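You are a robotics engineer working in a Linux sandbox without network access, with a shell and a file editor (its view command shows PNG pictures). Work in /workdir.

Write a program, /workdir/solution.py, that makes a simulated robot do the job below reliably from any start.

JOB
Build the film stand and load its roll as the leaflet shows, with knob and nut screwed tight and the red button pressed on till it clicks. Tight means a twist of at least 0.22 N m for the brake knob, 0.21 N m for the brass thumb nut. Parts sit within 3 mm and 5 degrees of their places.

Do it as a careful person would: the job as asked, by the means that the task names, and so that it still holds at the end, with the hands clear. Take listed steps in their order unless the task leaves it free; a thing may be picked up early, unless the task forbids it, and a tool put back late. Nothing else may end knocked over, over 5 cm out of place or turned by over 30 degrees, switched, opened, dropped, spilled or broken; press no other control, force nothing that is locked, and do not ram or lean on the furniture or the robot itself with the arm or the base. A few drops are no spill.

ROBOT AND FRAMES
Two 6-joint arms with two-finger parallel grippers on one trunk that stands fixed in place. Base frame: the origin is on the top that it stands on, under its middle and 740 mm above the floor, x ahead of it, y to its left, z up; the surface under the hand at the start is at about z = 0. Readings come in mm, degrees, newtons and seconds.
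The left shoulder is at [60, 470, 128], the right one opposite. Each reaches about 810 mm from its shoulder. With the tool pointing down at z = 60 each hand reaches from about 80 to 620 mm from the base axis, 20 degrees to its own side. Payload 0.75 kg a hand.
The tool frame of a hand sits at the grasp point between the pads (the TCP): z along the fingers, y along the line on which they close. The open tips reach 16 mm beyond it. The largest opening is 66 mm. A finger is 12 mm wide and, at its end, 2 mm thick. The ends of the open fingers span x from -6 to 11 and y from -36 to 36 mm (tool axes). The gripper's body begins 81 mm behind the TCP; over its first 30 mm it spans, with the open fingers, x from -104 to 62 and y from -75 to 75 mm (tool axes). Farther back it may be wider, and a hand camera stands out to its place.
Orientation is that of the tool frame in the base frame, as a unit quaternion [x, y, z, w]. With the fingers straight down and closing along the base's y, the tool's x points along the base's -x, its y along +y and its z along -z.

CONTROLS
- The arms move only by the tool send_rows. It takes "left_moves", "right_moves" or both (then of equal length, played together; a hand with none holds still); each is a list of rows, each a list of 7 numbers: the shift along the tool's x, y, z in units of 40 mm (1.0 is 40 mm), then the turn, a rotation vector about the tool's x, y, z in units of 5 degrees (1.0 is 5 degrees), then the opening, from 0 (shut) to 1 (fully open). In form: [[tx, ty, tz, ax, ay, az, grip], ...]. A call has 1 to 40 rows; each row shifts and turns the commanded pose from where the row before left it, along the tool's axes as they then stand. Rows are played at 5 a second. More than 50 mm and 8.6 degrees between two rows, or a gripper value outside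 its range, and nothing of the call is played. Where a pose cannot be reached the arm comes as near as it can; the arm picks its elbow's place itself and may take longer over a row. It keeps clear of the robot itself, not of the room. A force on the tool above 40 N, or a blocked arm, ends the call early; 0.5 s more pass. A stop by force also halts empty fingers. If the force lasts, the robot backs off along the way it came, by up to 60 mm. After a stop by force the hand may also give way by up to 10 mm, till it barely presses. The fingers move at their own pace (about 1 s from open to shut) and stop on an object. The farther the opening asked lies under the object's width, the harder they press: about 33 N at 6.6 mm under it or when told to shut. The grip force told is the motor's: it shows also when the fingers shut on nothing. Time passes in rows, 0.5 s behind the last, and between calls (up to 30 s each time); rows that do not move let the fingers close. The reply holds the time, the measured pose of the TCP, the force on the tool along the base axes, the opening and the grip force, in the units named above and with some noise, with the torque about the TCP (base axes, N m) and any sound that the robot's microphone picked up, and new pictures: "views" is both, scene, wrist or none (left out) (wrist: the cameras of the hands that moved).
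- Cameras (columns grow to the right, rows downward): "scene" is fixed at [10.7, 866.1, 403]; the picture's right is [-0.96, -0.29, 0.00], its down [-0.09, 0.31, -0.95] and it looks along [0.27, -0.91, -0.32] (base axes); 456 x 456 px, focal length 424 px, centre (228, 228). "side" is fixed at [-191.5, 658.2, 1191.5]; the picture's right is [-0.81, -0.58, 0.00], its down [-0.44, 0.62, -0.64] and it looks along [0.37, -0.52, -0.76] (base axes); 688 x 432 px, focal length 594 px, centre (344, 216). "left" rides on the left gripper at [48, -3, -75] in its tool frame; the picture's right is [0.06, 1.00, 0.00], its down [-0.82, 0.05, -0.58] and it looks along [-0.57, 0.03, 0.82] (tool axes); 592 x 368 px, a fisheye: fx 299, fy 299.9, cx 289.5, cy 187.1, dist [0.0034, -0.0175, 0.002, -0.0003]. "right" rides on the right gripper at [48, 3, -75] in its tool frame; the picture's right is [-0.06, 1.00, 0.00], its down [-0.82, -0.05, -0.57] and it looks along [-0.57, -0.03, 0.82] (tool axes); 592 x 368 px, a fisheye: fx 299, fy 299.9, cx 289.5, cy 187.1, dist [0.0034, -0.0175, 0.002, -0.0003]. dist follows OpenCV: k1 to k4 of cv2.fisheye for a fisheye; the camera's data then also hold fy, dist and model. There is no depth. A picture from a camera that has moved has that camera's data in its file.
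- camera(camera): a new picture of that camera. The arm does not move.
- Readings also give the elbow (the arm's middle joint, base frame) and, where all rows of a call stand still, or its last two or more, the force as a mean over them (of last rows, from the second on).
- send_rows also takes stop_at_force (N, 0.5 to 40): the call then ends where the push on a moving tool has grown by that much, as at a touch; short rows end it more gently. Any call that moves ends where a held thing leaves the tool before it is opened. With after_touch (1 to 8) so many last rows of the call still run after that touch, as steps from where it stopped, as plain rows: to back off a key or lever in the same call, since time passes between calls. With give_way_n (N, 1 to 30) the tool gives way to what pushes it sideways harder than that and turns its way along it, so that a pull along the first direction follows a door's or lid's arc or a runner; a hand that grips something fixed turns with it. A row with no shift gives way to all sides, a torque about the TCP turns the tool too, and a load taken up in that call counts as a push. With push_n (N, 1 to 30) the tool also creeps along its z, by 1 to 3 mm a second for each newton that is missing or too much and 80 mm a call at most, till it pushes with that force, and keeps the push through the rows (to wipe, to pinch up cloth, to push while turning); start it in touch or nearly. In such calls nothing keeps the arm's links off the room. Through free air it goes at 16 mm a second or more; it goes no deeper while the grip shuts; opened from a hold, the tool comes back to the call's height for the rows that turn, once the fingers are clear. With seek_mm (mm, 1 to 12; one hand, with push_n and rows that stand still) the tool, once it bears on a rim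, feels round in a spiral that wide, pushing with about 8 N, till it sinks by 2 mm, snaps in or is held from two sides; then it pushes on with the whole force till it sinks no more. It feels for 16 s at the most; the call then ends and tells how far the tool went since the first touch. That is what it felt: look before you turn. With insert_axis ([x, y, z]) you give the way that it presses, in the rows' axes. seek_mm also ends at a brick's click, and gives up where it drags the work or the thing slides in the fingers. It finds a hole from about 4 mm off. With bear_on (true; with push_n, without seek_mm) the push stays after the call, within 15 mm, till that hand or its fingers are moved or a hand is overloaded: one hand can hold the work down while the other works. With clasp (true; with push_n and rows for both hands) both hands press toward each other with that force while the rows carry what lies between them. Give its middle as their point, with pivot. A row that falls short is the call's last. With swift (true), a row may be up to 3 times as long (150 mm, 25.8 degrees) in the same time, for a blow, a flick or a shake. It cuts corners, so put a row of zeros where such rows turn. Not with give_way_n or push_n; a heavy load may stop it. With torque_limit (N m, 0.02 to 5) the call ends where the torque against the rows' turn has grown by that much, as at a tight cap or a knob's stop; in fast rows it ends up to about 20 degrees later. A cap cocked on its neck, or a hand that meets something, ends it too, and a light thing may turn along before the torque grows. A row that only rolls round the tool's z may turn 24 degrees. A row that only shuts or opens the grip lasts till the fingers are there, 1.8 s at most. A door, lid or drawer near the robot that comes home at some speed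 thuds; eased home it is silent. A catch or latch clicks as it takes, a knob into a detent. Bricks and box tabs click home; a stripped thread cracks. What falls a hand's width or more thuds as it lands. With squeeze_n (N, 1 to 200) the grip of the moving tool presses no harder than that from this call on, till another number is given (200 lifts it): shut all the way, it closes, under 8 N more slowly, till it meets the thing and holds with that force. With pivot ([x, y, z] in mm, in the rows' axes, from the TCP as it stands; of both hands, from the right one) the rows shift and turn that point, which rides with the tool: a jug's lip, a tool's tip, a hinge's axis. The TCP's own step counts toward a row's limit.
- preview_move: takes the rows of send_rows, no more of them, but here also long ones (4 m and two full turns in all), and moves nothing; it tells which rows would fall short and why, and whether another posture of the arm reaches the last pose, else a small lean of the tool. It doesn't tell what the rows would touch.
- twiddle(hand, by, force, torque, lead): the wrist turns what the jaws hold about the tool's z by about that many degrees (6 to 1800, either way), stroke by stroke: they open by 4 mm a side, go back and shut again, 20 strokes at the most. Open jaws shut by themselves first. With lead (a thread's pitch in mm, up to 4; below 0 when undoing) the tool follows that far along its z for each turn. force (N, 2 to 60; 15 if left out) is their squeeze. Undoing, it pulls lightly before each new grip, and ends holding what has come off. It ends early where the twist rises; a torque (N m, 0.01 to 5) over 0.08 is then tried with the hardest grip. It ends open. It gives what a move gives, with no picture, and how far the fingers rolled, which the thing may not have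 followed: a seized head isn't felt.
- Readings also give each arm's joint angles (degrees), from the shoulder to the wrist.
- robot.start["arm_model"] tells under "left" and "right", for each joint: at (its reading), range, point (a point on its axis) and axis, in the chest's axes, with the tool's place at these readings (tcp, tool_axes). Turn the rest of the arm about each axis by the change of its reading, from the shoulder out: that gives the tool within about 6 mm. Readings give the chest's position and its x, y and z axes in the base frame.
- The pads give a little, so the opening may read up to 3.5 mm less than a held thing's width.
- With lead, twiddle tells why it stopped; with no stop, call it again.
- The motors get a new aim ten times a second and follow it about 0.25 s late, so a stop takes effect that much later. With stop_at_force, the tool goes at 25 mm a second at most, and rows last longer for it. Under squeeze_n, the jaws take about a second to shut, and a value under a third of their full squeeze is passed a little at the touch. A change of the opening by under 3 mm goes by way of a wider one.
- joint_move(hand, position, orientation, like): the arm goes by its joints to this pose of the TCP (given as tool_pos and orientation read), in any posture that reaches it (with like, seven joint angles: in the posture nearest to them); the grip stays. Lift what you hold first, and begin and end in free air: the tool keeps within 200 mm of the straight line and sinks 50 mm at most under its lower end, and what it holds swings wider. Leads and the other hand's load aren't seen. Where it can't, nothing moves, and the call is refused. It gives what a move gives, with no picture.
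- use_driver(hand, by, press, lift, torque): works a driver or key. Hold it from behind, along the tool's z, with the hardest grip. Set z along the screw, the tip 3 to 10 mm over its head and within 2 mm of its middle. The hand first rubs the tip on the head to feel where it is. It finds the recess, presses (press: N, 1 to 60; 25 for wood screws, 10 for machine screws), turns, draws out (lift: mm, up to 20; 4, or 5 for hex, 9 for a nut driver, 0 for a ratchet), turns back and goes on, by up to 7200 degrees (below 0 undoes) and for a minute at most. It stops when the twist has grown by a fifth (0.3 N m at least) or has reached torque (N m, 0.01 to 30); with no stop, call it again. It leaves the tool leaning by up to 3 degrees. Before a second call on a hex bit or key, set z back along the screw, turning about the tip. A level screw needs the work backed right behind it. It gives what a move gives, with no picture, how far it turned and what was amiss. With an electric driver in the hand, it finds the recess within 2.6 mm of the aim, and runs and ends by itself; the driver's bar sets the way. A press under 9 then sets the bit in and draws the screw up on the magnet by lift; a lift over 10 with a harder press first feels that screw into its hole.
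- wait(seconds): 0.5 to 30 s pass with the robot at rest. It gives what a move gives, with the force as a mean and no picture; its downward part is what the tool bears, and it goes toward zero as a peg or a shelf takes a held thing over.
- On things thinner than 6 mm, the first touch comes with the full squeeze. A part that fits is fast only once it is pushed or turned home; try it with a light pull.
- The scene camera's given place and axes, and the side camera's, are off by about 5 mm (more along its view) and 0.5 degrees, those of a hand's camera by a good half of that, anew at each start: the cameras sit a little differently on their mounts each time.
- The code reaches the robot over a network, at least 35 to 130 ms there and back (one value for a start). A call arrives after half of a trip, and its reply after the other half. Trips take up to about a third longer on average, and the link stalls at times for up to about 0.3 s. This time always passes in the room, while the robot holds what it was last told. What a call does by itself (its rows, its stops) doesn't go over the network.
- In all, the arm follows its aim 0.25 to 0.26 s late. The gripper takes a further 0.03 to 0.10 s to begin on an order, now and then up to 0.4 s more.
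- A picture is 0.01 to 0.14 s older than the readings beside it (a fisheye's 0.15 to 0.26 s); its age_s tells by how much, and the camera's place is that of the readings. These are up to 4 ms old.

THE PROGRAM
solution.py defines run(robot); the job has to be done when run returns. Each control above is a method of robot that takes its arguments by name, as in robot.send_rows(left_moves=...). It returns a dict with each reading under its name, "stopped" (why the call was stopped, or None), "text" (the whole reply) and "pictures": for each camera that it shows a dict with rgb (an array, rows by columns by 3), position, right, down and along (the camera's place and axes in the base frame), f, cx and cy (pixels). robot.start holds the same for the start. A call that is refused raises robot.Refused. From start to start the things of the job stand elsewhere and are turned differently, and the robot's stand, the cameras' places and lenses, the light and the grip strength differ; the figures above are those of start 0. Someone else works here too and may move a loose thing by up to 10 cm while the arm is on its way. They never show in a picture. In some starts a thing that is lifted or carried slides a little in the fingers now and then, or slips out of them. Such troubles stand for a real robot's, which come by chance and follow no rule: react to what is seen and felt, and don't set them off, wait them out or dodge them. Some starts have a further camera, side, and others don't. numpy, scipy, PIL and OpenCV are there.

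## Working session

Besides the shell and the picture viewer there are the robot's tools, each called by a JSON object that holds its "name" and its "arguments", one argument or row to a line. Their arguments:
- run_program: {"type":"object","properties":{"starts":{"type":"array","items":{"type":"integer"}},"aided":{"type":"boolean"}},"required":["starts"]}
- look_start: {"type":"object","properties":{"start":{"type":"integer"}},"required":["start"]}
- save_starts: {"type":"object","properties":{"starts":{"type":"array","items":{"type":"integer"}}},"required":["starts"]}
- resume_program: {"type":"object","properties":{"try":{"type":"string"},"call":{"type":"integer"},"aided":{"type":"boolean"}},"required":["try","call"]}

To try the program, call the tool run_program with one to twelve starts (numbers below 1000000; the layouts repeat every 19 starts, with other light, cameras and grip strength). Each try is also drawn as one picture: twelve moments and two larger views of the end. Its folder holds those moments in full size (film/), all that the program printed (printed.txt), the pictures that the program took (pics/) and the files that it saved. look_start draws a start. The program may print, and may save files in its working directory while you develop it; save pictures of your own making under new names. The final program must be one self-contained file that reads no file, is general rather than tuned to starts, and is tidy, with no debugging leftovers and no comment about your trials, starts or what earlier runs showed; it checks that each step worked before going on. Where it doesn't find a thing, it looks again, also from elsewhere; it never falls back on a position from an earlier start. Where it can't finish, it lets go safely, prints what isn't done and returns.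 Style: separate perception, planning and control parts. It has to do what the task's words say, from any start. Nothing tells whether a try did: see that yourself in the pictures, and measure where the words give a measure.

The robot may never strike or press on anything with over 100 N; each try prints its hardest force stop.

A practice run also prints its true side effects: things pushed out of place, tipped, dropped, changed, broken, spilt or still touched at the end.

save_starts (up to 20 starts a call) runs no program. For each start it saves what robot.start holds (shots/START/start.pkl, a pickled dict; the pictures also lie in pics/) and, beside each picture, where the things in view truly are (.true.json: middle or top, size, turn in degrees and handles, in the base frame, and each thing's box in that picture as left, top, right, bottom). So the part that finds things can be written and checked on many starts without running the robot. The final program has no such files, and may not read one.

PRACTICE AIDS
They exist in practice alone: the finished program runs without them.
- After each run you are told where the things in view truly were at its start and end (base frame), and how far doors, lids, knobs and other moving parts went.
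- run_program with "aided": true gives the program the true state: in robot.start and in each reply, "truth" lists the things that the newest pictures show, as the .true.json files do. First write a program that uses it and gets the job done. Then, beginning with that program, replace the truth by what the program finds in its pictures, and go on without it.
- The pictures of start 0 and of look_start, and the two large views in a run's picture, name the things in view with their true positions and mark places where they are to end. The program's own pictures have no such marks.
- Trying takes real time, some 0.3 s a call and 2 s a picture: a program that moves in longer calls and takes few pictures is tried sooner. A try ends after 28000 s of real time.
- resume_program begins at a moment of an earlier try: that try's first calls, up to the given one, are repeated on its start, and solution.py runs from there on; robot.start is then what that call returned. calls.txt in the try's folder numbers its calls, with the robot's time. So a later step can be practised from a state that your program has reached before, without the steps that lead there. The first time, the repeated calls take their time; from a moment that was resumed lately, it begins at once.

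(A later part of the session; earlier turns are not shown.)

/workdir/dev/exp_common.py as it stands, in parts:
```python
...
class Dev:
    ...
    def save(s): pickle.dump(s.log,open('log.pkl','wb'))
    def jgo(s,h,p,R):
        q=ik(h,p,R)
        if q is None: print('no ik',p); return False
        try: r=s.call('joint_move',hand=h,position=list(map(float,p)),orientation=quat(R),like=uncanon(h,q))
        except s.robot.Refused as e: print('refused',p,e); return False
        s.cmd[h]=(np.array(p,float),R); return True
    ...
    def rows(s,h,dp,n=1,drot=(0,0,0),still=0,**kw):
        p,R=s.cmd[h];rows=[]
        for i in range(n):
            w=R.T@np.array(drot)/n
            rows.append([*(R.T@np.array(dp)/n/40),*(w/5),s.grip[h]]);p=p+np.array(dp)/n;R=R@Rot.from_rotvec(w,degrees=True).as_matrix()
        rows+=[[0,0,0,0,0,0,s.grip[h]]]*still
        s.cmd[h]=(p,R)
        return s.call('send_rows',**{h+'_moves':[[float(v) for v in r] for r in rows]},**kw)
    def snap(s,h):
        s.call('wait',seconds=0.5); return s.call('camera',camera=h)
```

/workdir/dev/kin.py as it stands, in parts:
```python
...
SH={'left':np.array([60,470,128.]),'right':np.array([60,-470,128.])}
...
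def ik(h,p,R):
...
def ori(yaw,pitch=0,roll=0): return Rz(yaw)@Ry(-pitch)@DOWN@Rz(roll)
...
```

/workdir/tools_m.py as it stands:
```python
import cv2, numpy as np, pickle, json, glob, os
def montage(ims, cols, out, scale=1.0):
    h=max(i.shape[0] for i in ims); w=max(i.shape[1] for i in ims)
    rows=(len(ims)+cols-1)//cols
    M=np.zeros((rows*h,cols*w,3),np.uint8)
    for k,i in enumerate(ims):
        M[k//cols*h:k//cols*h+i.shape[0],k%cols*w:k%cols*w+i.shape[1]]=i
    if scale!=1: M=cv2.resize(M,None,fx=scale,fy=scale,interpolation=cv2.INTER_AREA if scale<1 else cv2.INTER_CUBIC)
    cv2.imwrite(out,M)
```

{"name": "run_program", "arguments": {
  "starts": [6],
  "aided": true
}}

```text
start 6: the program ran to its end; ended at 84 s after 86 calls; force stops 0; side effects: fs roll is still touched; picture: runs/004_start6/film.png
truly, at the start (base frame, mm): brake disc middle [240.0, 273.0, 16.0], turned 66.0 degrees; lower core plug middle [430.0, 281.0, 24.0], turned -63.0 degrees; bundling film roll middle [143.0, -93.0, 52.0], turned -7.0 degrees; upper core plug middle [111.0, -327.0, 13.0], turned 154.0 degrees; collar middle [120.0, -219.0, 8.0], turned -151.0 degrees; guide roller middle [150.0, 276.0, 56.0], turned -14.0 degrees; bridge bar middle [126.0, 69.0, 16.0], turned -151.0 degrees; brake knob middle [301.0, 352.0, 11.0], turned -86.0 degrees; brass thumb nut middle [405.0, -96.0, 20.0], turned 155.0 degrees; film catch button middle [166.0, 209.0, 21.0], turned 76.0 degrees; film stand base middle [303.0, 0.0, 82.0], turned -90.0 degrees; film stand board middle [283.0, 0.0, 13.0], turned -90.0 degrees; film stand leaflet middle [551.0, -14.0, 133.0], turned -90.0 degrees
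truly, at the end (base frame, mm): brake disc middle [240.0, 273.0, 16.0], turned 66.0 degrees; lower core plug middle [430.0, 281.0, 24.0], turned -63.0 degrees; bundling film roll middle [142.0, -93.0, 52.0], turned -7.0 degrees; upper core plug middle [111.0, -327.0, 13.0], turned 154.0 degrees; collar middle [120.0, -219.0, 8.0], turned -151.0 degrees; guide roller middle [150.0, 276.0, 56.0], turned -14.0 degrees; bridge bar middle [126.0, 69.0, 16.0], turned -151.0 degrees; brake knob middle [301.0, 352.0, 11.0], turned -86.0 degrees; brass thumb nut middle [405.0, -96.0, 20.0], turned 155.0 degrees; film catch button middle [166.0, 209.0, 21.0], turned 76.0 degrees; film stand base middle [303.0, 0.0, 82.0], turned -90.0 degrees; film stand board middle [283.0, 0.0, 13.0], turned -90.0 degrees; film stand leaflet middle [551.0, -14.0, 133.0], turned -90.0 degrees
.9] err [ 0.  -0.5 -9.1] [ 1.1  1.  -0.1] F [7.8, -8.5, 5.0] q [52.4, 7.7, 0.0, 81.6, 0.1, 92.2, 2.3] None
-z40 t 43.5 p [299.4 158.2 183.5] err [-0.6  0.2 -6.5] [ 0.9  0.8 -0.1] F [3.9, -6.3, 3.3] q [52.4, 7.7, 0.0, 88.8, 0.1, 84.7, 2.3] None
zero t 44.9 p [299.3 158.2 183.3] err [-0.7  0.2 -6.7] [ 0.9  0.8 -0.1] F [2.2, -2.7, 2.6] q [52.4, 7.7, 0.0, 88.9, 0.1, 84.7, 2.3] None
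+z40 t 46.3 p [299.7 157.8 218.9] err [ -0.3  -0.2 -11.1] [ 1.1  1.1 -0.1] F [-3.4, 3.3, -5.1] q [52.4, 7.7, 0.0, 82.1, 0.1, 91.8, 2.3] None
zero t 47.7 p [299.8 157.7 219.4] err [ -0.2  -0.3 -10.6] [ 1.1  1.  -0.1] F [-2.4, 3.3, -5.5] q [52.4, 7.7, 0.0, 82.0, 0.1, 91.9, 2.3] None
+x40 t 49.1 p [337.5 159.8 222.1] err [-2.5  1.8 -7.9] [ 0.6  0.8 -0.1] F [-8.3, 8.8, -4.9] q [48.1, 11.9, 0.0, 75.8, 0.2, 93.4, -2.0] None
zero t 50.5 p [337.7 159.7 222.2] err [-2.3  1.7 -7.8] [ 0.6  0.8 -0.1] F [-7.5, 7.6, -5.8] q [48.1, 11.9, 0.0, 75.7, 0.2, 93.4, -2.0] None
-x40 t 51.9 p [302.1 158.  219.2] err [  2.1   0.  -10.8] [ 1.4  1.3 -0.2] F [9.4, -11.7, 4.5] q [52.1, 8.1, 0.0, 81.4, 0.1, 92.3, 1.9] None
zero t 53.2 p [301.9 158.1 219.2] err [  1.9   0.1 -10.8] [ 1.4  1.3 -0.2] F [8.3, -10.8, 2.7] q [52.2, 8.1, 0.0, 81.5, 0.1, 92.3, 1.9] None
view t 55.7 p [302.8  36.1 192.5] err [-0.2  1.1 -7.5] [ 0.8  0.3 -0.2] F [-8.0, 15.4, -5.8] q [60.8, 30.2, 0.0, 53.0, -0.1, 97.7, 5.7] None
view t 58.3 p [304.1   1.  192.9] err [ 1.1  1.  -7.1] [1.  0.5 0. ] F [-7.7, 13.4, -4.7] q [62.5, 41.5, 0.0, 33.3, 0.0, 106.4, 62.5] None
view t 61.8 p [288.6  69.9 156.7] err [ -1.4  -0.1 -13.3] [1.5 1.1 0. ] F [4.7, -10.7, -0.4] q [62.2, 0.3, 0.0, 112.0, -8.9, 30.2, 13.3] None
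view t 65.2 p [271.6  61.8 127.4] err [ 1.6  1.8 -2.6] [0.3 0.3 0.1] F [-0.9, 0.1, 3.7] q [74.1, 3.3, 0.0, 123.7, -83.0, 27.6, 103.5] None
view t 67.4 p [262.6  64.3  73.4] err [-2.4  4.3 -6.6] [0.9 0.3 0.2] F [-3.4, 8.3, 1.7] q [73.4, 9.1, 0.0, 122.3, -68.0, 24.9, 91.0] None
view t 73.7 p [301.4 -46.7 212.9] err [-1.6 -1.7 -7.1] [-1.   0.5 -0.2] F [-8.8, -13.9, -6.3] q [60.3, 28.5, 0.0, 52.0, -0.1, 100.7, 5.5] None
view t 77.1 p [281.1 -81.3 147.6] err [  1.1  -1.3 -12.4] [-1.4  0.7 -0.2] F [5.8, 10.9, 0.0] q [62.6, -1.6, 0.0, 116.3, -10.7, 27.6, 15.4] None
view t 80.5 p [261.7 -86.2 124.3] err [ 1.7 -1.2 -5.7] [-1.   0.3 -0.3] F [1.4, 6.4, -0.4] q [72.4, -1.7, 0.0, 130.6, -88.5, 22.4, 105.1] None
view t 84.0 p [ 247.6 -104.7   64.1] err [-2.4 -4.7 -5.9] [-0.9  0.  -0.4] F [-4.4, -8.9, 0.1] q [65.5, 3.7, 0.0, 124.4, -13.9, 23.9, 22.0] None
```

```bash
cd /workdir; ls runs/004_start6 ; head -66 runs/004_start6/printed.txt | cut -c1-170; python3 - <<'E'
from tools_m import *
fs=sorted(f for f in glob.glob('runs/004_start6/pics/*.png') if '000_' not in f)
ims=[cv2.rotate(cv2.imread(f),cv2.ROTATE_180) for f in fs]
montage(ims,3,'tmp/a.png',1.1)
E
```

```text
calls.txt
film
film.png
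log.pkl
pics
printed.txt
solution.py
jm t 3.0 p [300.3 147.9 219.1] err [  0.3  -2.1 -10.9] [ 1.3  1.3 -0.1] F [8.1, -11.5, 3.7] q [53.2, 9.6, 0.0, 79.5, 0.2, 92.9, 3.1] None
wait t 4.6 p [300.2 148.2 219. ] err [  0.2  -1.8 -11. ] [ 1.3  1.3 -0.1] F [8.7, -11.6, 3.8] q [53.2, 9.5, 0.0, 79.6, 0.2, 92.8, 3.1] None
wait t 6.1 p [300.1 148.3 219.1] err [  0.1  -1.7 -10.9] [ 1.3  1.3 -0.1] F [7.4, -10.7, 3.3] q [53.2, 9.5, 0.0, 79.6, 0.2, 92.8, 3.1] None
wait t 7.7 p [300.1 148.4 219.2] err [  0.1  -1.6 -10.8] [ 1.3  1.3 -0.1] F [7.0, -9.3, 2.6] q [53.2, 9.5, 0.0, 79.7, 0.2, 92.8, 3.1] None
zero t 8.5 p [300.2 148.5 219.4] err [  0.2  -1.5 -10.6] [ 1.3  1.3 -0.1] F [6.7, -9.3, 3.4] q [53.2, 9.4, 0.0, 79.7, 0.2, 92.8, 3.1] None
zero t 9.3 p [300.1 148.5 219.5] err [  0.1  -1.5 -10.5] [ 1.3  1.3 -0.1] F [5.2, -9.7, 3.6] q [53.2, 9.4, 0.0, 79.7, 0.2, 92.8, 3.1] None
zero t 10.0 p [300.1 148.6 219.5] err [  0.1  -1.4 -10.5] [ 1.3  1.3 -0.1] F [5.7, -8.0, 1.6] q [53.2, 9.4, 0.0, 79.7, 0.2, 92.8, 3.1] None
zero t 10.8 p [300.1 148.6 219.6] err [  0.1  -1.4 -10.4] [ 1.3  1.3 -0.1] F [5.7, -8.4, 1.8] q [53.2, 9.4, 0.0, 79.7, 0.2, 92.8, 3.1] None
clock: 10.8
left_tool_pos: [300.1, 148.6, 219.6]
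left_orientation: [0.423, 0.906, 0.006, -0.015]
left_wrist_force: [5.7, -8.4, 1.8]
left_mean force: [5.68, -8.34, 2.11]
left_wrist_torque: [0.1, 0.19, 0.01]
left_width: 66.0
left_finger_force: 0.0
left_joint angles: [53.2, 9.4, 0.0, 79.7, 0.2, 92.8, 3.1]
left_elbow: [125.1, 384.2, 413.9]
right_tool_pos: [251.3, -348.6, 295.7]
right_orientation: [-0.001, 1.0, -0.003, -0.006]
right_wrist_force: [3.7, 2.7, 2.3]
right_mean force: [4.66, 3.57, 2.52]
right_wrist_torque: [0.04, -0.23, -0.07]
right_width: 66.0
right_finger_force: 0.1
right_joint angles: [32.3, -23.1, 0.0, 99.9, 0.1, 104.0, 32.2]
right_elbow: [7.1, -503.9, 427.0]
left joints allow a turn about the tool's z of: [170.0, -170.0]
chest position: [0.0, -0.0, 127.9]
chest axes: [[1.0, 0.0, 0.0], [0.0, 1.0, 0.0], [0.0, 0.0, 1.0]]
+x1 t 11.6 p [300.4 148.9 219.7] err [ -0.6  -1.1 -10.3] [ 1.4  1.3 -0.2] F [3.0, -4.0, -1.2] q [53.1, 9.4, 0.0, 79.7, 0.2, 92.8, 2.9] None
+x1 t 12.4 p [300.7 149.2 219.7] err [ -1.3  -0.8 -10.3] [ 1.4  1.3 -0.2] F [1.6, -4.0, -0.9] q [53.0, 9.4, 0.0, 79.7, 0.2, 92.8, 2.8] None
+x1 t 13.2 p [302.1 150.  219.7] err [ -0.9   0.  -10.3] [ 1.3  1.3 -0.1] F [4.8, -6.9, 1.7] q [52.8, 9.3, 0.0, 79.7, 0.2, 92.8, 2.6] None
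+x1 t 14.0 p [302.1 150.  219.7] err [ -1.9   0.  -10.3] [ 1.3  1.3 -0.1] F [-1.1, 1.2, -3.0] q [52.8, 9.3, 0.0, 79.7, 0.2, 92.7, 2.6] None
+x1 t 14.8 p [302.9 150.7 219.8] err [ -2.1   0.7 -10.2] [ 1.2  1.2 -0.1] F [-0.6, 0.5, -3.0] q [52.7, 9.3, 0.0, 79.7, 0.2, 92.7, 2.5] None
+x1 t 15.5 p [304.  151.1 220.2] err [-2.   1.1 -9.8] [ 1.1  1.1 -0.1] F [-4.4, 4.7, -4.4] q [52.5, 9.3, 0.0, 79.6, 0.2, 92.7, 2.3] None
+x1 t 16.3 p [304.3 151.  220.6] err [-2.7  1.  -9.4] [ 1.1  1.1 -0.1] F [-5.4, 5.3, -5.0] q [52.5, 9.3, 0.0, 79.5, 0.2, 92.7, 2.3] None
+x1 t 17.1 p [305.6 151.6 221.3] err [-2.4  1.6 -8.7] [ 1.1  1.  -0.1] F [-5.1, 4.7, -4.7] q [52.3, 9.3, 0.0, 79.4, 0.2, 92.7, 2.1] None
-x1 t 17.9 p [305.7 151.6 221.4] err [-1.3  1.6 -8.6] [ 1.   1.1 -0.1] F [-0.1, 0.0, 0.0] q [52.3, 9.3, 0.0, 79.4, 0.2, 92.8, 2.1] None
-x1 t 18.7 p [305.7 151.6 221.4] err [-0.3  1.6 -8.6] [ 1.   1.1 -0.1] F [0.3, -0.8, -0.4] q [52.3, 9.3, 0.0, 79.4, 0.1, 92.7, 2.1] None
-x1 t 19.4 p [305.7 151.6 221.4] err [ 0.7  1.6 -8.6] [ 1.   1.1 -0.1] F [2.9, -3.8, 1.6] q [52.3, 9.3, 0.0, 79.4, 0.1, 92.7, 2.1] None
-x1 t 20.2 p [305.1 151.1 221.4] err [ 1.1  1.1 -8.6] [ 1.   1.1 -0.1] F [1.9, -2.5, 0.8] q [52.4, 9.3, 0.0, 79.4, 0.1, 92.7, 2.2] None
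-x1 t 21.0 p [305.  151.1 221.3] err [ 2.   1.1 -8.7] [ 1.   1.1 -0.1] F [4.7, -5.4, 1.2] q [52.4, 9.3, 0.0, 79.4, 0.1, 92.7, 2.3] None
-x1 t 21.8 p [303.6 149.9 221.2] err [ 1.6 -0.1 -8.8] [ 1.   1.1 -0.1] F [6.9, -8.0, 4.2] q [52.7, 9.3, 0.0, 79.4, 0.1, 92.7, 2.5] None
-x1 t 22.6 p [303.1 149.9 221.2] err [ 2.1 -0.1 -8.8] [ 1.1  1.  -0.1] F [7.5, -8.7, 4.5] q [52.7, 9.3, 0.0, 79.5, 0.1, 92.7, 2.6] None
-x1 t 23.4 p [301.2 149.2 220.8] err [ 1.2 -0.8 -9.2] [ 1.1  1.1 -0.2] F [7.6, -9.6, 4.7] q [53.0, 9.3, 0.0, 79.6, 0.1, 92.7, 2.8] None
+y1 t 24.1 p [300.8 149.9 218.7] err [  0.8  -1.1 -11.3] [ 1.4  1.1 -0.2] F [9.5, -11.5, 4.6] q [53.0, 9.3, 0.0, 80.0, 0.1, 92.6, 2.8] None
+y1 t 24.9 p [300.8 149.9 218.7] err [  0.8  -2.1 -11.3] [ 1.4  1.1 -0.2] F [8.2, -11.5, 4.1] q [53.0, 9.2, 0.0, 80.0, 0.1, 92.6, 2.8] None
+y1 t 25.7 p [299.8 151.  218.3] err [ -0.2  -2.  -11.7] [ 1.5  1.2 -0.2] F [9.0, -12.3, 4.5] q [53.0, 9.1, 0.0, 80.4, 0.1, 92.6, 2.8] None
+y1 t 26.5 p [299.8 151.1 218.3] err [ -0.2  -2.9 -11.7] [ 1.5  1.2 -0.2] F [8.7, -11.9, 3.7] q [53.0, 9.0, 0.0, 80.4, 0.1, 92.6, 2.8] None
+y1 t 27.3 p [298.9 151.9 219. ] err [ -1.1  -3.1 -11. ] [ 1.5  1.2 -0.2] F [8.9, -12.4, 4.4] q [53.0, 8.8, 0.0, 80.6, 0.1, 92.5, 2.8] None
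+y1 t 28.1 p [299.6 153.  218.1] err [ -0.4  -3.  -11.9] [ 1.5  1.2 -0.2] F [9.0, -12.0, 3.8] q [52.8, 8.6, 0.0, 80.9, 0.1, 92.4, 2.6] None
+y1 t 28.8 p [299.6 153.1 218.5] err [ -0.4  -3.9 -11.5] [ 1.5  1.2 -0.2] F [7.6, -11.8, 4.5] q [52.8, 8.6, 0.0, 81.0, 0.1, 92.4, 2.6] None
+y1 t 29.6 p [299.7 155.9 218.6] err [ -0.3  -2.1 -11.4] [ 1.3  1.3 -0.1] F [7.9, -11.5, 4.7] q [52.6, 8.2, 0.0, 81.4, 0.1, 92.2, 2.4] None
+z1 t 30.4 p [299.7 156.  218.7] err [ -0.3  -2.  -12.3] [ 1.3  1.3 -0.1] F [6.6, -9.1, -0.1] q [52.6, 8.2, 0.0, 81.5, 0.1, 92.2, 2.4] None
+z1 t 31.2 p [299.6 156.3 220.2] err [ -0.4  -1.7 -11.8] [ 1.1  1.1 -0.1] F [6.8, -10.0, 0.6] q [52.6, 8.0, 0.0, 81.5, 0.1, 92.2, 2.4] None
+z1 t 32.0 p [298.9 157.1 220.7] err [ -1.1  -0.9 -12.3] [ 1.3  1.3 -0.1] F [5.8, -7.2, -1.3] q [52.6, 7.9, 0.0, 81.5, 0.1, 92.5, 2.4] None
+z1 t 32.8 p [298.7 157.4 220.9] err [ -1.3  -0.6 -13.1] [ 1.3  1.3 -0.1] F [3.1, -4.5, -1.6] q [52.6, 7.9, 0.0, 81.5, 0.1, 92.6, 2.4] None
+z1 t 33.5 p [298.6 157.6 221.1] err [ -1.4  -0.4 -13.9] [ 1.5  1.2 -0.1] F [0.9, -2.5, -3.9] q [52.6, 7.9, 0.0, 81.5, 0.1, 92.7, 2.4] None
+z1 t 34.3 p [298.5 157.6 222.6] err [ -1.5  -0.4 -13.4] [ 1.5  1.2 -0.1] F [-1.0, 0.7, -5.0] q [52.6, 7.8, 0.0, 81.2, 0.1, 92.9, 2.4] None
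+z1 t 35.1 p [298.6 157.6 224.1] err [ -1.4  -0.4 -12.9] [ 1.5  1.2 -0.1] F [-1.7, 0.7, -6.1] q [52.6, 7.8, 0.0, 80.9, 0.1, 93.2, 2.4] None
+z1 t 35.9 p [299.3 157.5 226.2] err [ -0.7  -0.5 -11.8] [ 1.2  1.2 -0.2] F [-1.8, 1.5, -5.4] q [52.5, 7.8, 0.0, 80.5, 0.1, 93.4, 2.3] None
-z1 t 36.7 p [299.6 157.7 226.4] err [ -0.4  -0.3 -10.6] [ 1.2  1.2 -0.1] F [1.0, -2.1, -1.8] q [52.4, 7.8, 0.0, 80.5, 0.1, 93.4, 2.3] None
-z1 t 37.5 p [299.7 157.7 226.5] err [-0.3 -0.3 -9.5] [ 1.2  1.2 -0.1] F [2.0, -1.4, 0.9] q [52.4, 7.8, 0.0, 80.5, 0.1, 93.4, 2.3] None
-z1 t 38.2 p [300.  157.1 226.5] err [ 0.  -0.9 -8.5] [ 1.1  1.  -0.1] F [3.9, -5.4, 2.3] q [52.4, 7.8, 0.0, 80.5, 0.1, 93.2, 2.3] None
-z1 t 39.0 p [300.2 156.8 226.2] err [ 0.2 -1.2 -7.8] [ 0.9  0.9 -0.2] F [5.8, -7.1, 4.5] q [52.4, 7.8, 0.0, 80.6, 0.1, 93.0, 2.3] None
```

View /workdir/tmp/a.png

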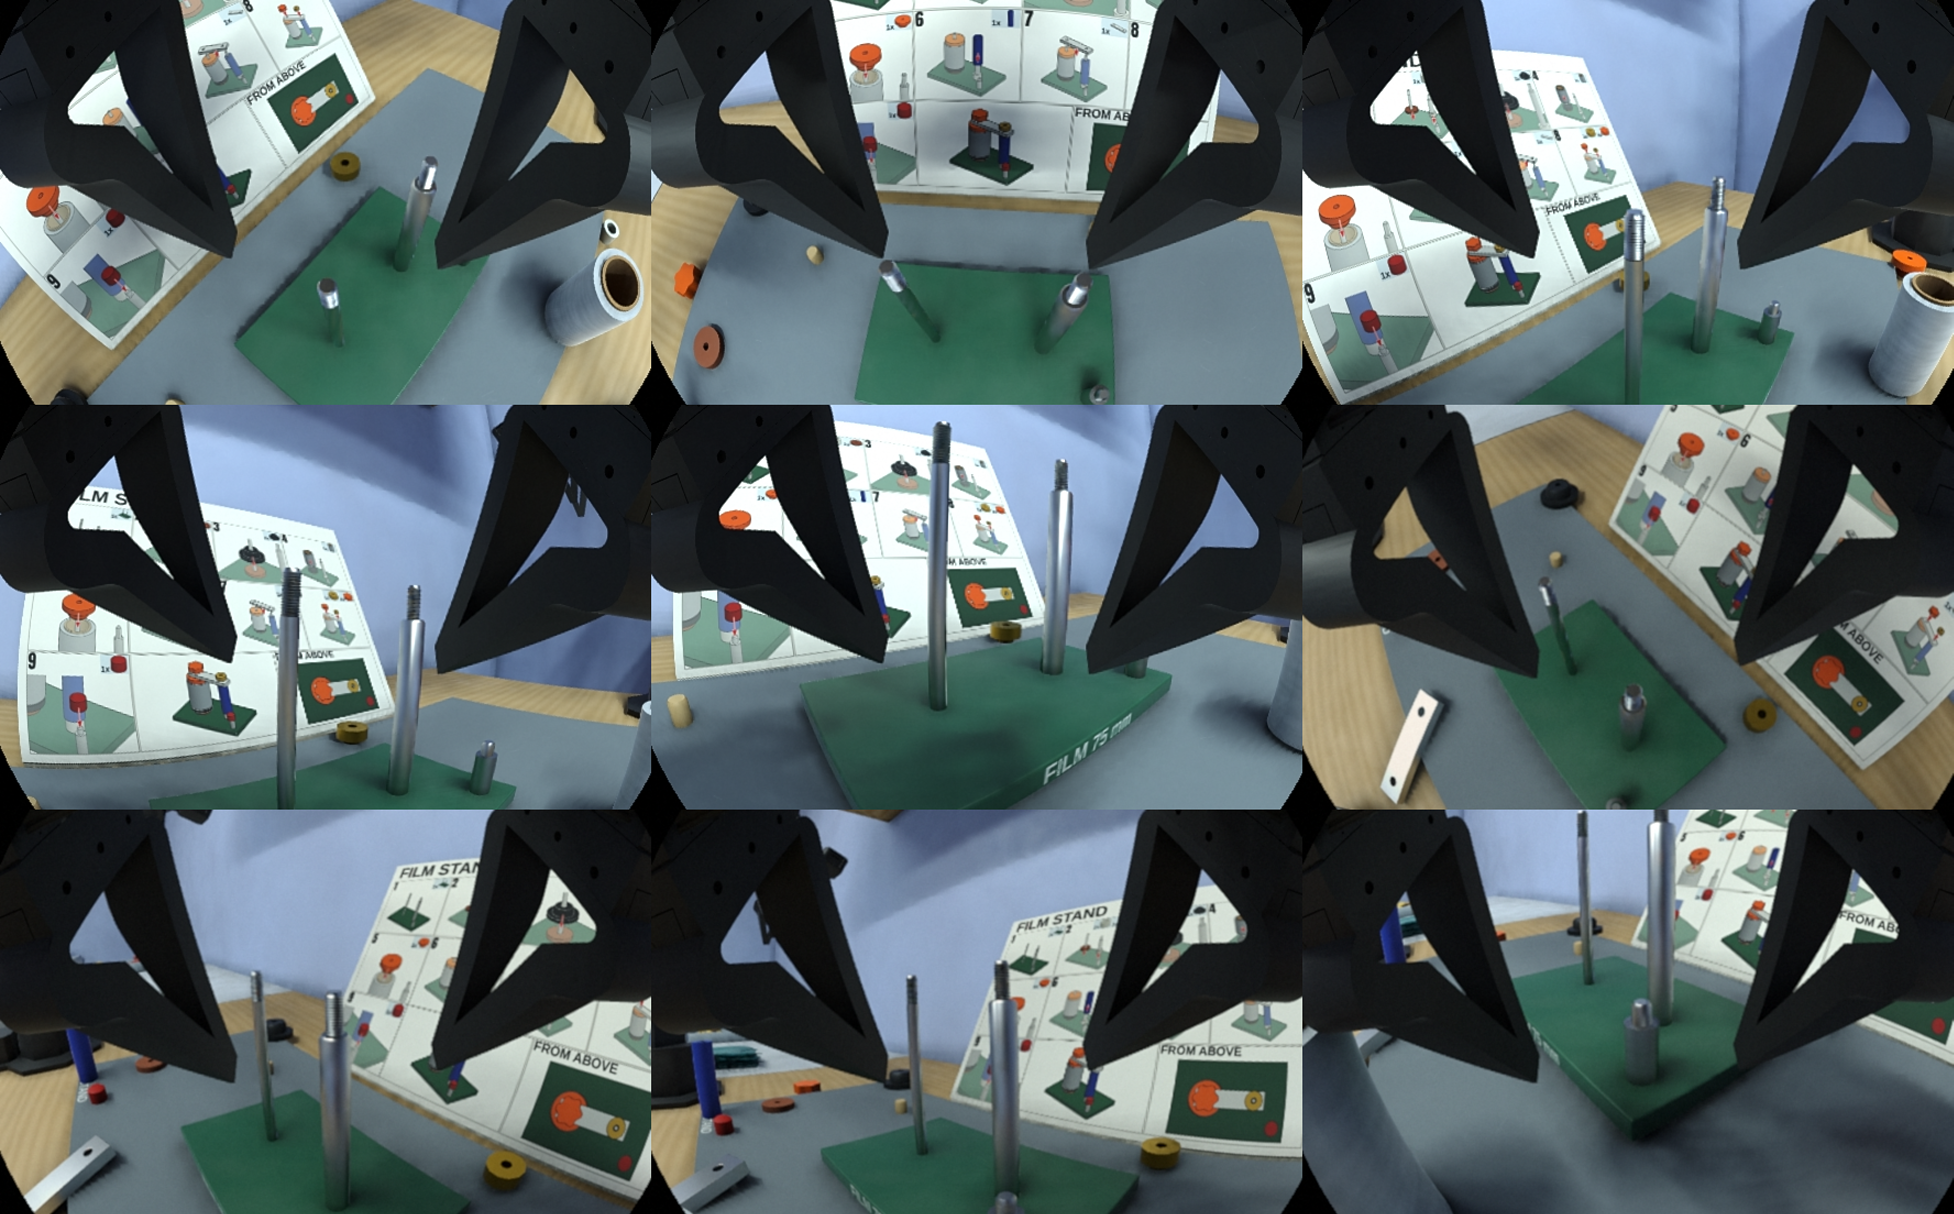

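```bash
cd /workdir; cat > dev/cam.py <<'E'
import numpy as np, cv2
class Cam:
    def __init__(s,pic):
        s.p=np.array(pic['position'],float)
        M=np.array([pic['right'],pic['down'],pic['along']],float).T
        u,_,vt=np.linalg.svd(M);s.R=u@vt
        s.f=np.array([pic['f'],pic.get('fy',pic['f'])],float);s.c=np.array([pic['cx'],pic['cy']],float)
        s.k=np.array(pic['dist']) if pic.get('model')=='fisheye' else None
    def pix(s,C):
        if s.k is None: return C[...,:2]/np.maximum(C[...,2:],1e-3)*s.f+s.c
        r=np.hypot(C[...,0],C[...,1]);th=np.arctan2(r,C[...,2]);t2=th*th;k=s.k
        td=th*(1+t2*(k[0]+t2*(k[1]+t2*(k[2]+t2*k[3]))))
        return C[...,:2]*(td/np.maximum(r,1e-9))[...,None]*s.f+s.c
    def proj(s,P): return s.pix((np.asarray(P,float)-s.p)@s.R)
    def rayc(s,uv):
        m=(np.asarray(uv,float)-s.c)/s.f
        if s.k is None:
            v=np.concatenate([m,np.ones_like(m[...,:1])],-1);return v/np.linalg.norm(v,axis=-1,keepdims=True)
        td=np.hypot(m[...,0],m[...,1]);th=td.copy();k=s.k
        for _ in range(8):
            t2=th*th;th=td/(1+t2*(k[0]+t2*(k[1]+t2*(k[2]+t2*k[3]))))
        return np.concatenate([m*(np.sin(th)/np.maximum(td,1e-9))[...,None],np.cos(th)[...,None]],-1)
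    def ray(s,uv): return s.rayc(uv)@s.R.T
    def onz(s,uv,z):
        d=s.ray(uv);return s.p+d*((z-s.p[2])/d[...,2])[...,None]
E
cat > tmp/ov.py <<'E'
import sys; sys.path[:0]=['dev','.']
from cam import *; from kin import *; from tools_m import *
log=pickle.load(open('runs/004_start6/log.pkl','rb'))
ims=[]
def box(c,s):
    L=[]
    P=np.array([[1,1],[1,-1],[-1,-1],[-1,1],[1,1]])*np.array(s[:2])/2+c[:2]
    for i in range(4): L.append(np.linspace([*P[i],c[2]],[*P[i+1],c[2]],30))
    return L
for n,kw,r in log:
    if n!='camera': continue
    h=kw['camera'];pic=r['pictures'][h];c=Cam(pic);im=cv2.resize(pic['rgb'][...,::-1].copy(),None,fx=1.5,fy=1.5)
    if not ims: print(r.keys(), r.get('truth'))
    L=box(np.array([303,0,24.]),(120,190))+box(np.array([283,0,12.]),(300,660))+[np.linspace([303,y,24],[303,y,151],20) for y in (35,-45)]
    for l in L: cv2.polylines(im,[(c.proj(l)*1.5).astype(np.int32)],False,(0,255,255))
    ims.append(cv2.rotate(im,cv2.ROTATE_180))
montage([ims[i] for i in (0,1,4,5)],2,'tmp/a.png')
E
python3 tmp/ov.py | cut -c1-600
```

```text
dict_keys(['stopped', 'text', 'taken', 'truth', 'pictures']) [{'name': 'brake disc', 'centre': [240.0, 273.0, 16.0], 'size': [44.0, 44.0, 8.0], 'yaw': 66.0, 'tilt': 0, 'foot_top_z': [12.0, 20.0]}, {'name': 'lower core plug', 'centre': [430.0, 281.0, 24.0], 'size': [56.0, 56.0, 23.0], 'yaw': -63.0, 'tilt': 0, 'foot_top_z': [12.0, 35.0]}, {'name': 'bundling film roll', 'centre': [143.0, -93.0, 52.0], 'size': [58.0, 58.0, 80.0], 'yaw': -7.0, 'tilt': 0, 'foot_top_z': [12.0, 92.0]}, {'name': 'upper core plug', 'centre': [111.0, -327.0, 13.0], 'size': [56.0, 56.0, 25.0], 'yaw': 154.0, 'tilt': 0, 'fo
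```

View /workdir/tmp/a.png

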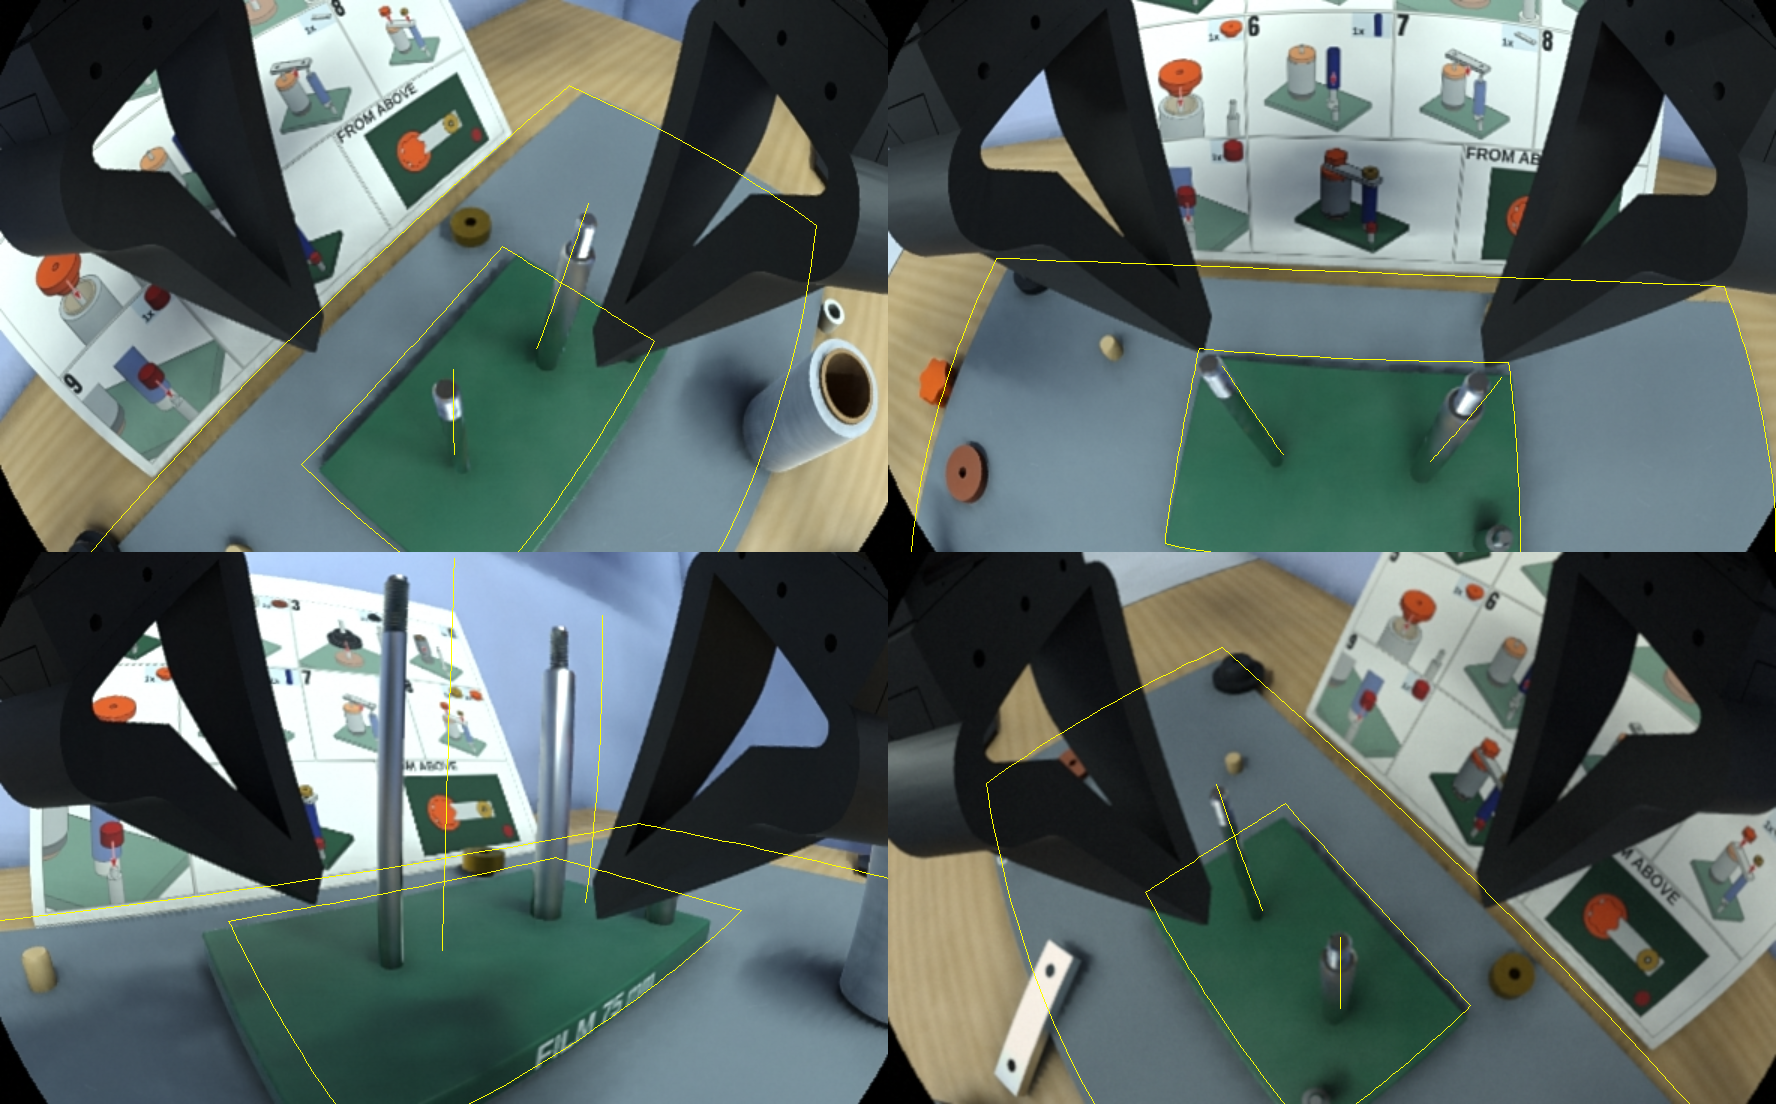

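```bash
cd /workdir; cat dev/kin.py dev/exp_common.py > solution.py; cat >> solution.py <<'E'
def run(robot):
    d=Dev(robot);rng=np.random.default_rng(1)
    T={t['name']:t for t in robot.start['truth']}
    c=np.array(T['film stand base']['centre'])
    CAMP=np.array([48,0,-75.]);AL=np.array([-0.57,0,0.82])
    for h,o,sg in (('left','right',1),('right','left',-1)):
        d.jgo(o,[230,-sg*400,280],ori(0))
        d.jgo(h,[c[0]-60,sg*60,260],ori(-sg*55))
        for g in (0.75,0.5,0.25,0.0,1.0):
            d.grip[h]=g;d.rows(h,[0,0,0],4);d.snap(h)
        L=[]
        while len(L)<26:
            p=np.array([c[0]+rng.uniform(-170,30),c[1]+sg*rng.uniform(-60,220),rng.uniform(200,290)])
            az=np.degrees(np.arctan2(p[1]-SH[h][1],p[0]-60))
            R=ori(az+rng.uniform(-60,60),rng.uniform(-25,40),rng.choice([0,0,0,90,-90,150])+rng.uniform(-15,15))
            q=ik(h,p,R)
            if q is None or q[2]<22 or abs(q[3])>100: continue
            v=R.T@(np.array([c[0],c[1],24])-p)-CAMP;v/=np.linalg.norm(v)
            ang=np.degrees(np.arctan2(-v[0],v[2]))
            if not (12<ang<38 and abs(v[1])<0.3): continue
            L.append((q,p,R))
        q0=L[0][0]
        while L:
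            i=int(np.argmin([np.abs(l[0]-q0).max() for l in L]));q0,p,R=L.pop(i)
            if d.jgo(h,p,R): d.snap(h)
        d.jgo(h,[260,sg*250,300],ori(-sg*45))
    # look at the other gripper
    d.jgo('right',[300,-150,300],ori(55))
    for p,R in (([290,20,270],ori(-90,55)),([200,-20,260],ori(-55,60))):
        d.jgo('left',p+np.array([0,60,0]),R);d.snap('left')
        d.jgo('right',[300,-150,300],ori(55,0,80));d.snap('left')
        d.jgo('right',[300,-150,300],ori(55,0,0))
    d.save()
E
```

```text
(no output)
```

{"name": "run_program", "arguments": {
  "starts": [3,6],
  "aided": true
}}

```text
start 3: the program ran to its end; ended at 181 s after 207 calls; force stops 0; side effects: none; picture: runs/005_start3/film.png
truly, at the start (base frame, mm): brake disc middle [238.0, 55.0, 16.0], turned 147.0 degrees; lower core plug middle [496.0, 287.0, 20.0], turned 2.0 degrees; bundling film roll middle [263.0, -308.0, 52.0], turned -74.0 degrees; upper core plug middle [366.0, -172.0, 25.0], turned 99.0 degrees; collar middle [136.0, -102.0, 8.0], turned 2.0 degrees; guide roller middle [370.0, 210.0, 56.0], turned 121.0 degrees; bridge bar middle [144.0, -40.0, 12.0], turned 18.0 degrees; brake knob middle [219.0, 264.0, 23.0], turned -71.0 degrees; brass thumb nut middle [362.0, 137.0, 20.0], turned -173.0 degrees; film catch button middle [443.0, 55.0, 21.0], turned 36.0 degrees; film stand base middle [353.0, 0.0, 82.0], turned -90.0 degrees; film stand board middle [333.0, 0.0, 13.0], turned -90.0 degrees; film stand leaflet middle [593.0, 0.0, 133.0], turned -90.0 degrees
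truly, at the end (base frame, mm): brake disc middle [238.0, 55.0, 16.0], turned 147.0 degrees; lower core plug middle [496.0, 287.0, 20.0], turned 2.0 degrees; bundling film roll middle [263.0, -308.0, 52.0], turned -74.0 degrees; upper core plug middle [366.0, -172.0, 25.0], turned 99.0 degrees; collar middle [136.0, -102.0, 8.0], turned 2.0 degrees; guide roller middle [370.0, 210.0, 56.0], turned 121.0 degrees; bridge bar middle [144.0, -40.0, 12.0], turned 18.0 degrees; brake knob middle [219.0, 264.0, 23.0], turned -71.0 degrees; brass thumb nut middle [362.0, 137.0, 20.0], turned -173.0 degrees; film catch button middle [443.0, 55.0, 21.0], turned 36.0 degrees; film stand base middle [353.0, 0.0, 82.0], turned -90.0 degrees; film stand board middle [333.0, 0.0, 13.0], turned -90.0 degrees; film stand leaflet middle [593.0, 0.0, 133.0], turned -90.0 degrees

start 6: the program ran to its end; ended at 187 s after 207 calls; force stops 0; side effects: none; picture: runs/005_start6/film.png
truly, at the start (base frame, mm): brake disc middle [240.0, 273.0, 16.0], turned 66.0 degrees; lower core plug middle [430.0, 281.0, 24.0], turned -63.0 degrees; bundling film roll middle [143.0, -93.0, 52.0], turned -7.0 degrees; upper core plug middle [111.0, -327.0, 13.0], turned 154.0 degrees; collar middle [120.0, -219.0, 8.0], turned -151.0 degrees; guide roller middle [150.0, 276.0, 56.0], turned -14.0 degrees; bridge bar middle [126.0, 69.0, 16.0], turned -151.0 degrees; brake knob middle [301.0, 352.0, 11.0], turned -86.0 degrees; brass thumb nut middle [405.0, -96.0, 20.0], turned 155.0 degrees; film catch button middle [166.0, 209.0, 21.0], turned 76.0 degrees; film stand base middle [303.0, 0.0, 82.0], turned -90.0 degrees; film stand board middle [283.0, 0.0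, 13.0], turned -90.0 degrees; film stand leaflet middle [551.0, -14.0, 133.0], turned -90.0 degrees
truly, at the end (base frame, mm): brake disc middle [240.0, 273.0, 16.0], turned 66.0 degrees; lower core plug middle [430.0, 281.0, 24.0], turned -63.0 degrees; bundling film roll middle [143.0, -93.0, 52.0], turned -7.0 degrees; upper core plug middle [111.0, -327.0, 13.0], turned 154.0 degrees; collar middle [120.0, -219.0, 8.0], turned -151.0 degrees; guide roller middle [150.0, 276.0, 56.0], turned -14.0 degrees; bridge bar middle [126.0, 69.0, 16.0], turned -151.0 degrees; brake knob middle [301.0, 352.0, 11.0], turned -86.0 degrees; brass thumb nut middle [405.0, -96.0, 20.0], turned 155.0 degrees; film catch button middle [166.0, 209.0, 21.0], turned 76.0 degrees; film stand base middle [303.0, 0.0, 82.0], turned -90.0 degrees; film stand board middle [283.0, 0.0, 13.0], turned -90.0 degrees; film stand leaflet middle [551.0, -14.0, 133.0], turned -90.0 degrees
```

```bash
cd /workdir; ls -l --time-style=full-iso runs/005_start*/log.pkl; python3 - <<'E'
from tools_m import *
fs=sorted(f for f in glob.glob('runs/005_start3/pics/*.png') if '000_' not in f)
ims=[cv2.imread(f) for f in fs]
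g=lambda i:(255*(i/255.)**0.6).astype(np.uint8)
montage([g(ims[i]) for i in (1,3,4,-4,-3,-2)],3,'tmp/a.png',1.1)
E
```

```text
-rw-r--r-- 1 agent agent 46689704 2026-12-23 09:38:40.645219870 +0000 runs/005_start3/log.pkl
-rw-r--r-- 1 agent agent 46689873 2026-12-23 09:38:41.029219886 +0000 runs/005_start6/log.pkl
```

View /workdir/tmp/a.png

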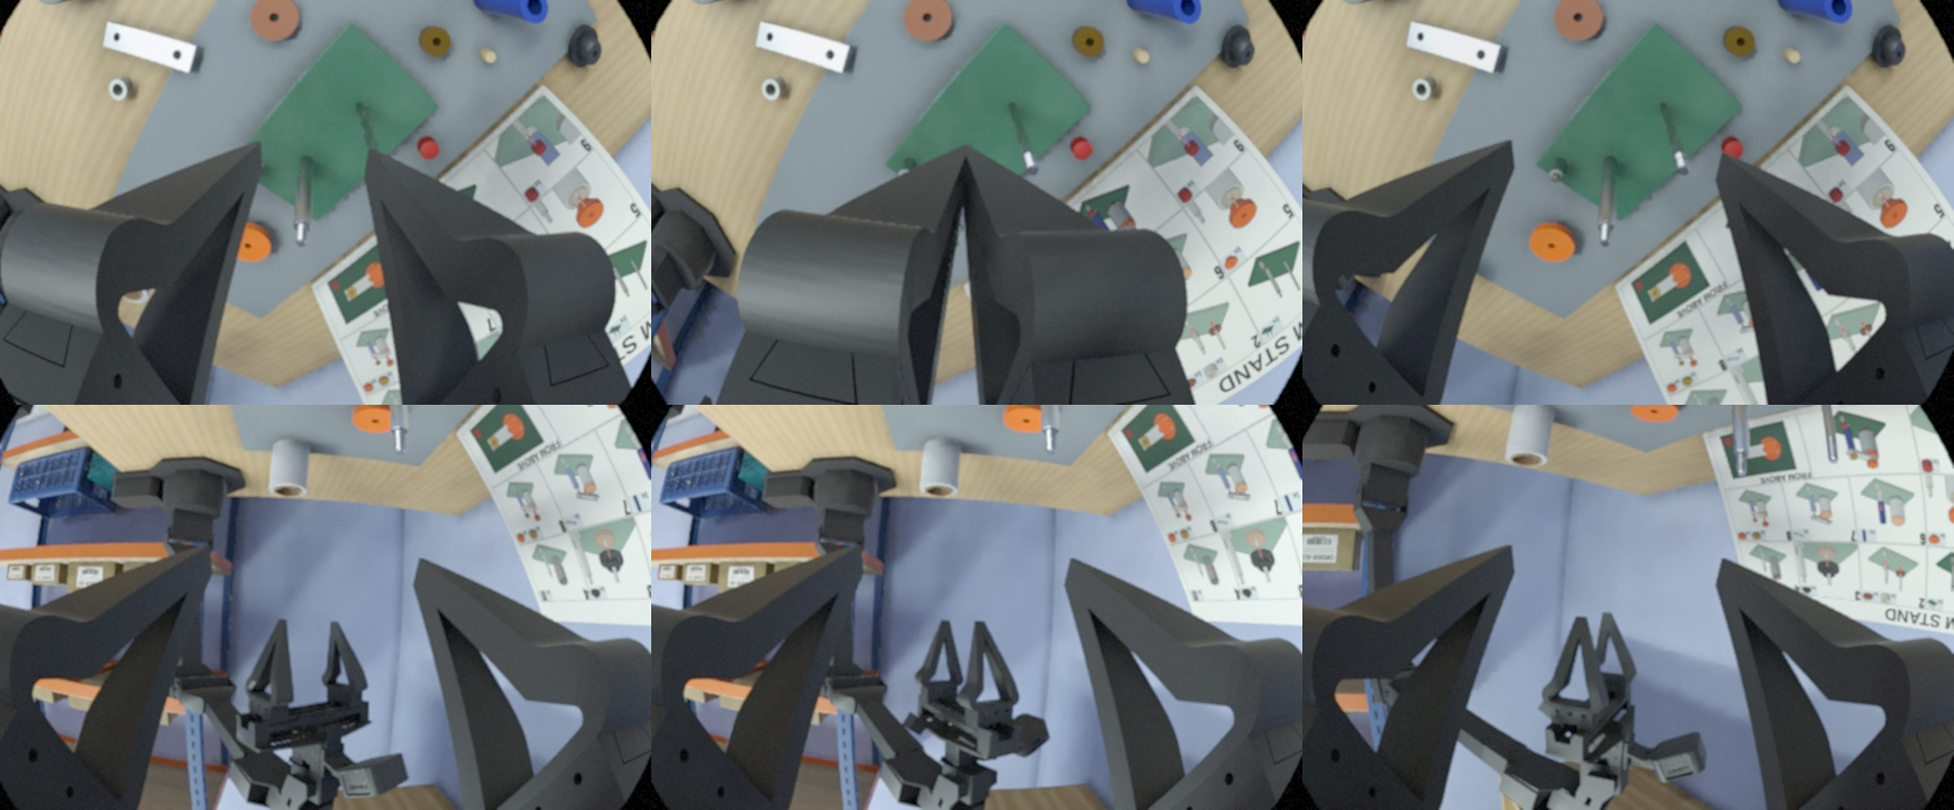

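```bash
cd /workdir; python3 - <<'E'
from tools_m import *
log=pickle.load(open('runs/005_start3/log.pkl','rb'))
w=None;out=[]
for n,kw,r in log:
    if n=='wait': w=r
    if n=='camera': out.append((kw['camera'],w[kw['camera']+'_width'],r['pictures'][kw['camera']]['rgb']))
print([(o[0],o[1]) for o in out[:6]])
L=np.array([o[2] for o in out if o[0]=='left' and o[1]>65]).astype(float)
m=np.percentile(L,80,axis=0)
g=lambda i:(255*(i/255.)**0.5).astype(np.uint8)[...,::-1]
im=cv2.resize(g(m),None,fx=2.5,fy=2.5,interpolation=cv2.INTER_CUBIC)
for x in range(0,592,50): cv2.line(im,(int((x+.5)*2.5),0),(int((x+.5)*2.5),12),(0,0,255));cv2.putText(im,str(x),(int(x*2.5),25),0,0.5,(0,0,255))
for y in range(0,368,50): cv2.line(im,(730,int((y+.5)*2.5)),(750,int((y+.5)*2.5)),(0,0,255));cv2.putText(im,str(y),(755,int(y*2.5)+5),0,0.5,(0,0,255))
cv2.imwrite('tmp/a.png',im)
E
```

```text
[('left', 50.0), ('left', 33.1), ('left', 15.8), ('left', 0.0), ('left', 65.9), ('left', 65.9)]
```

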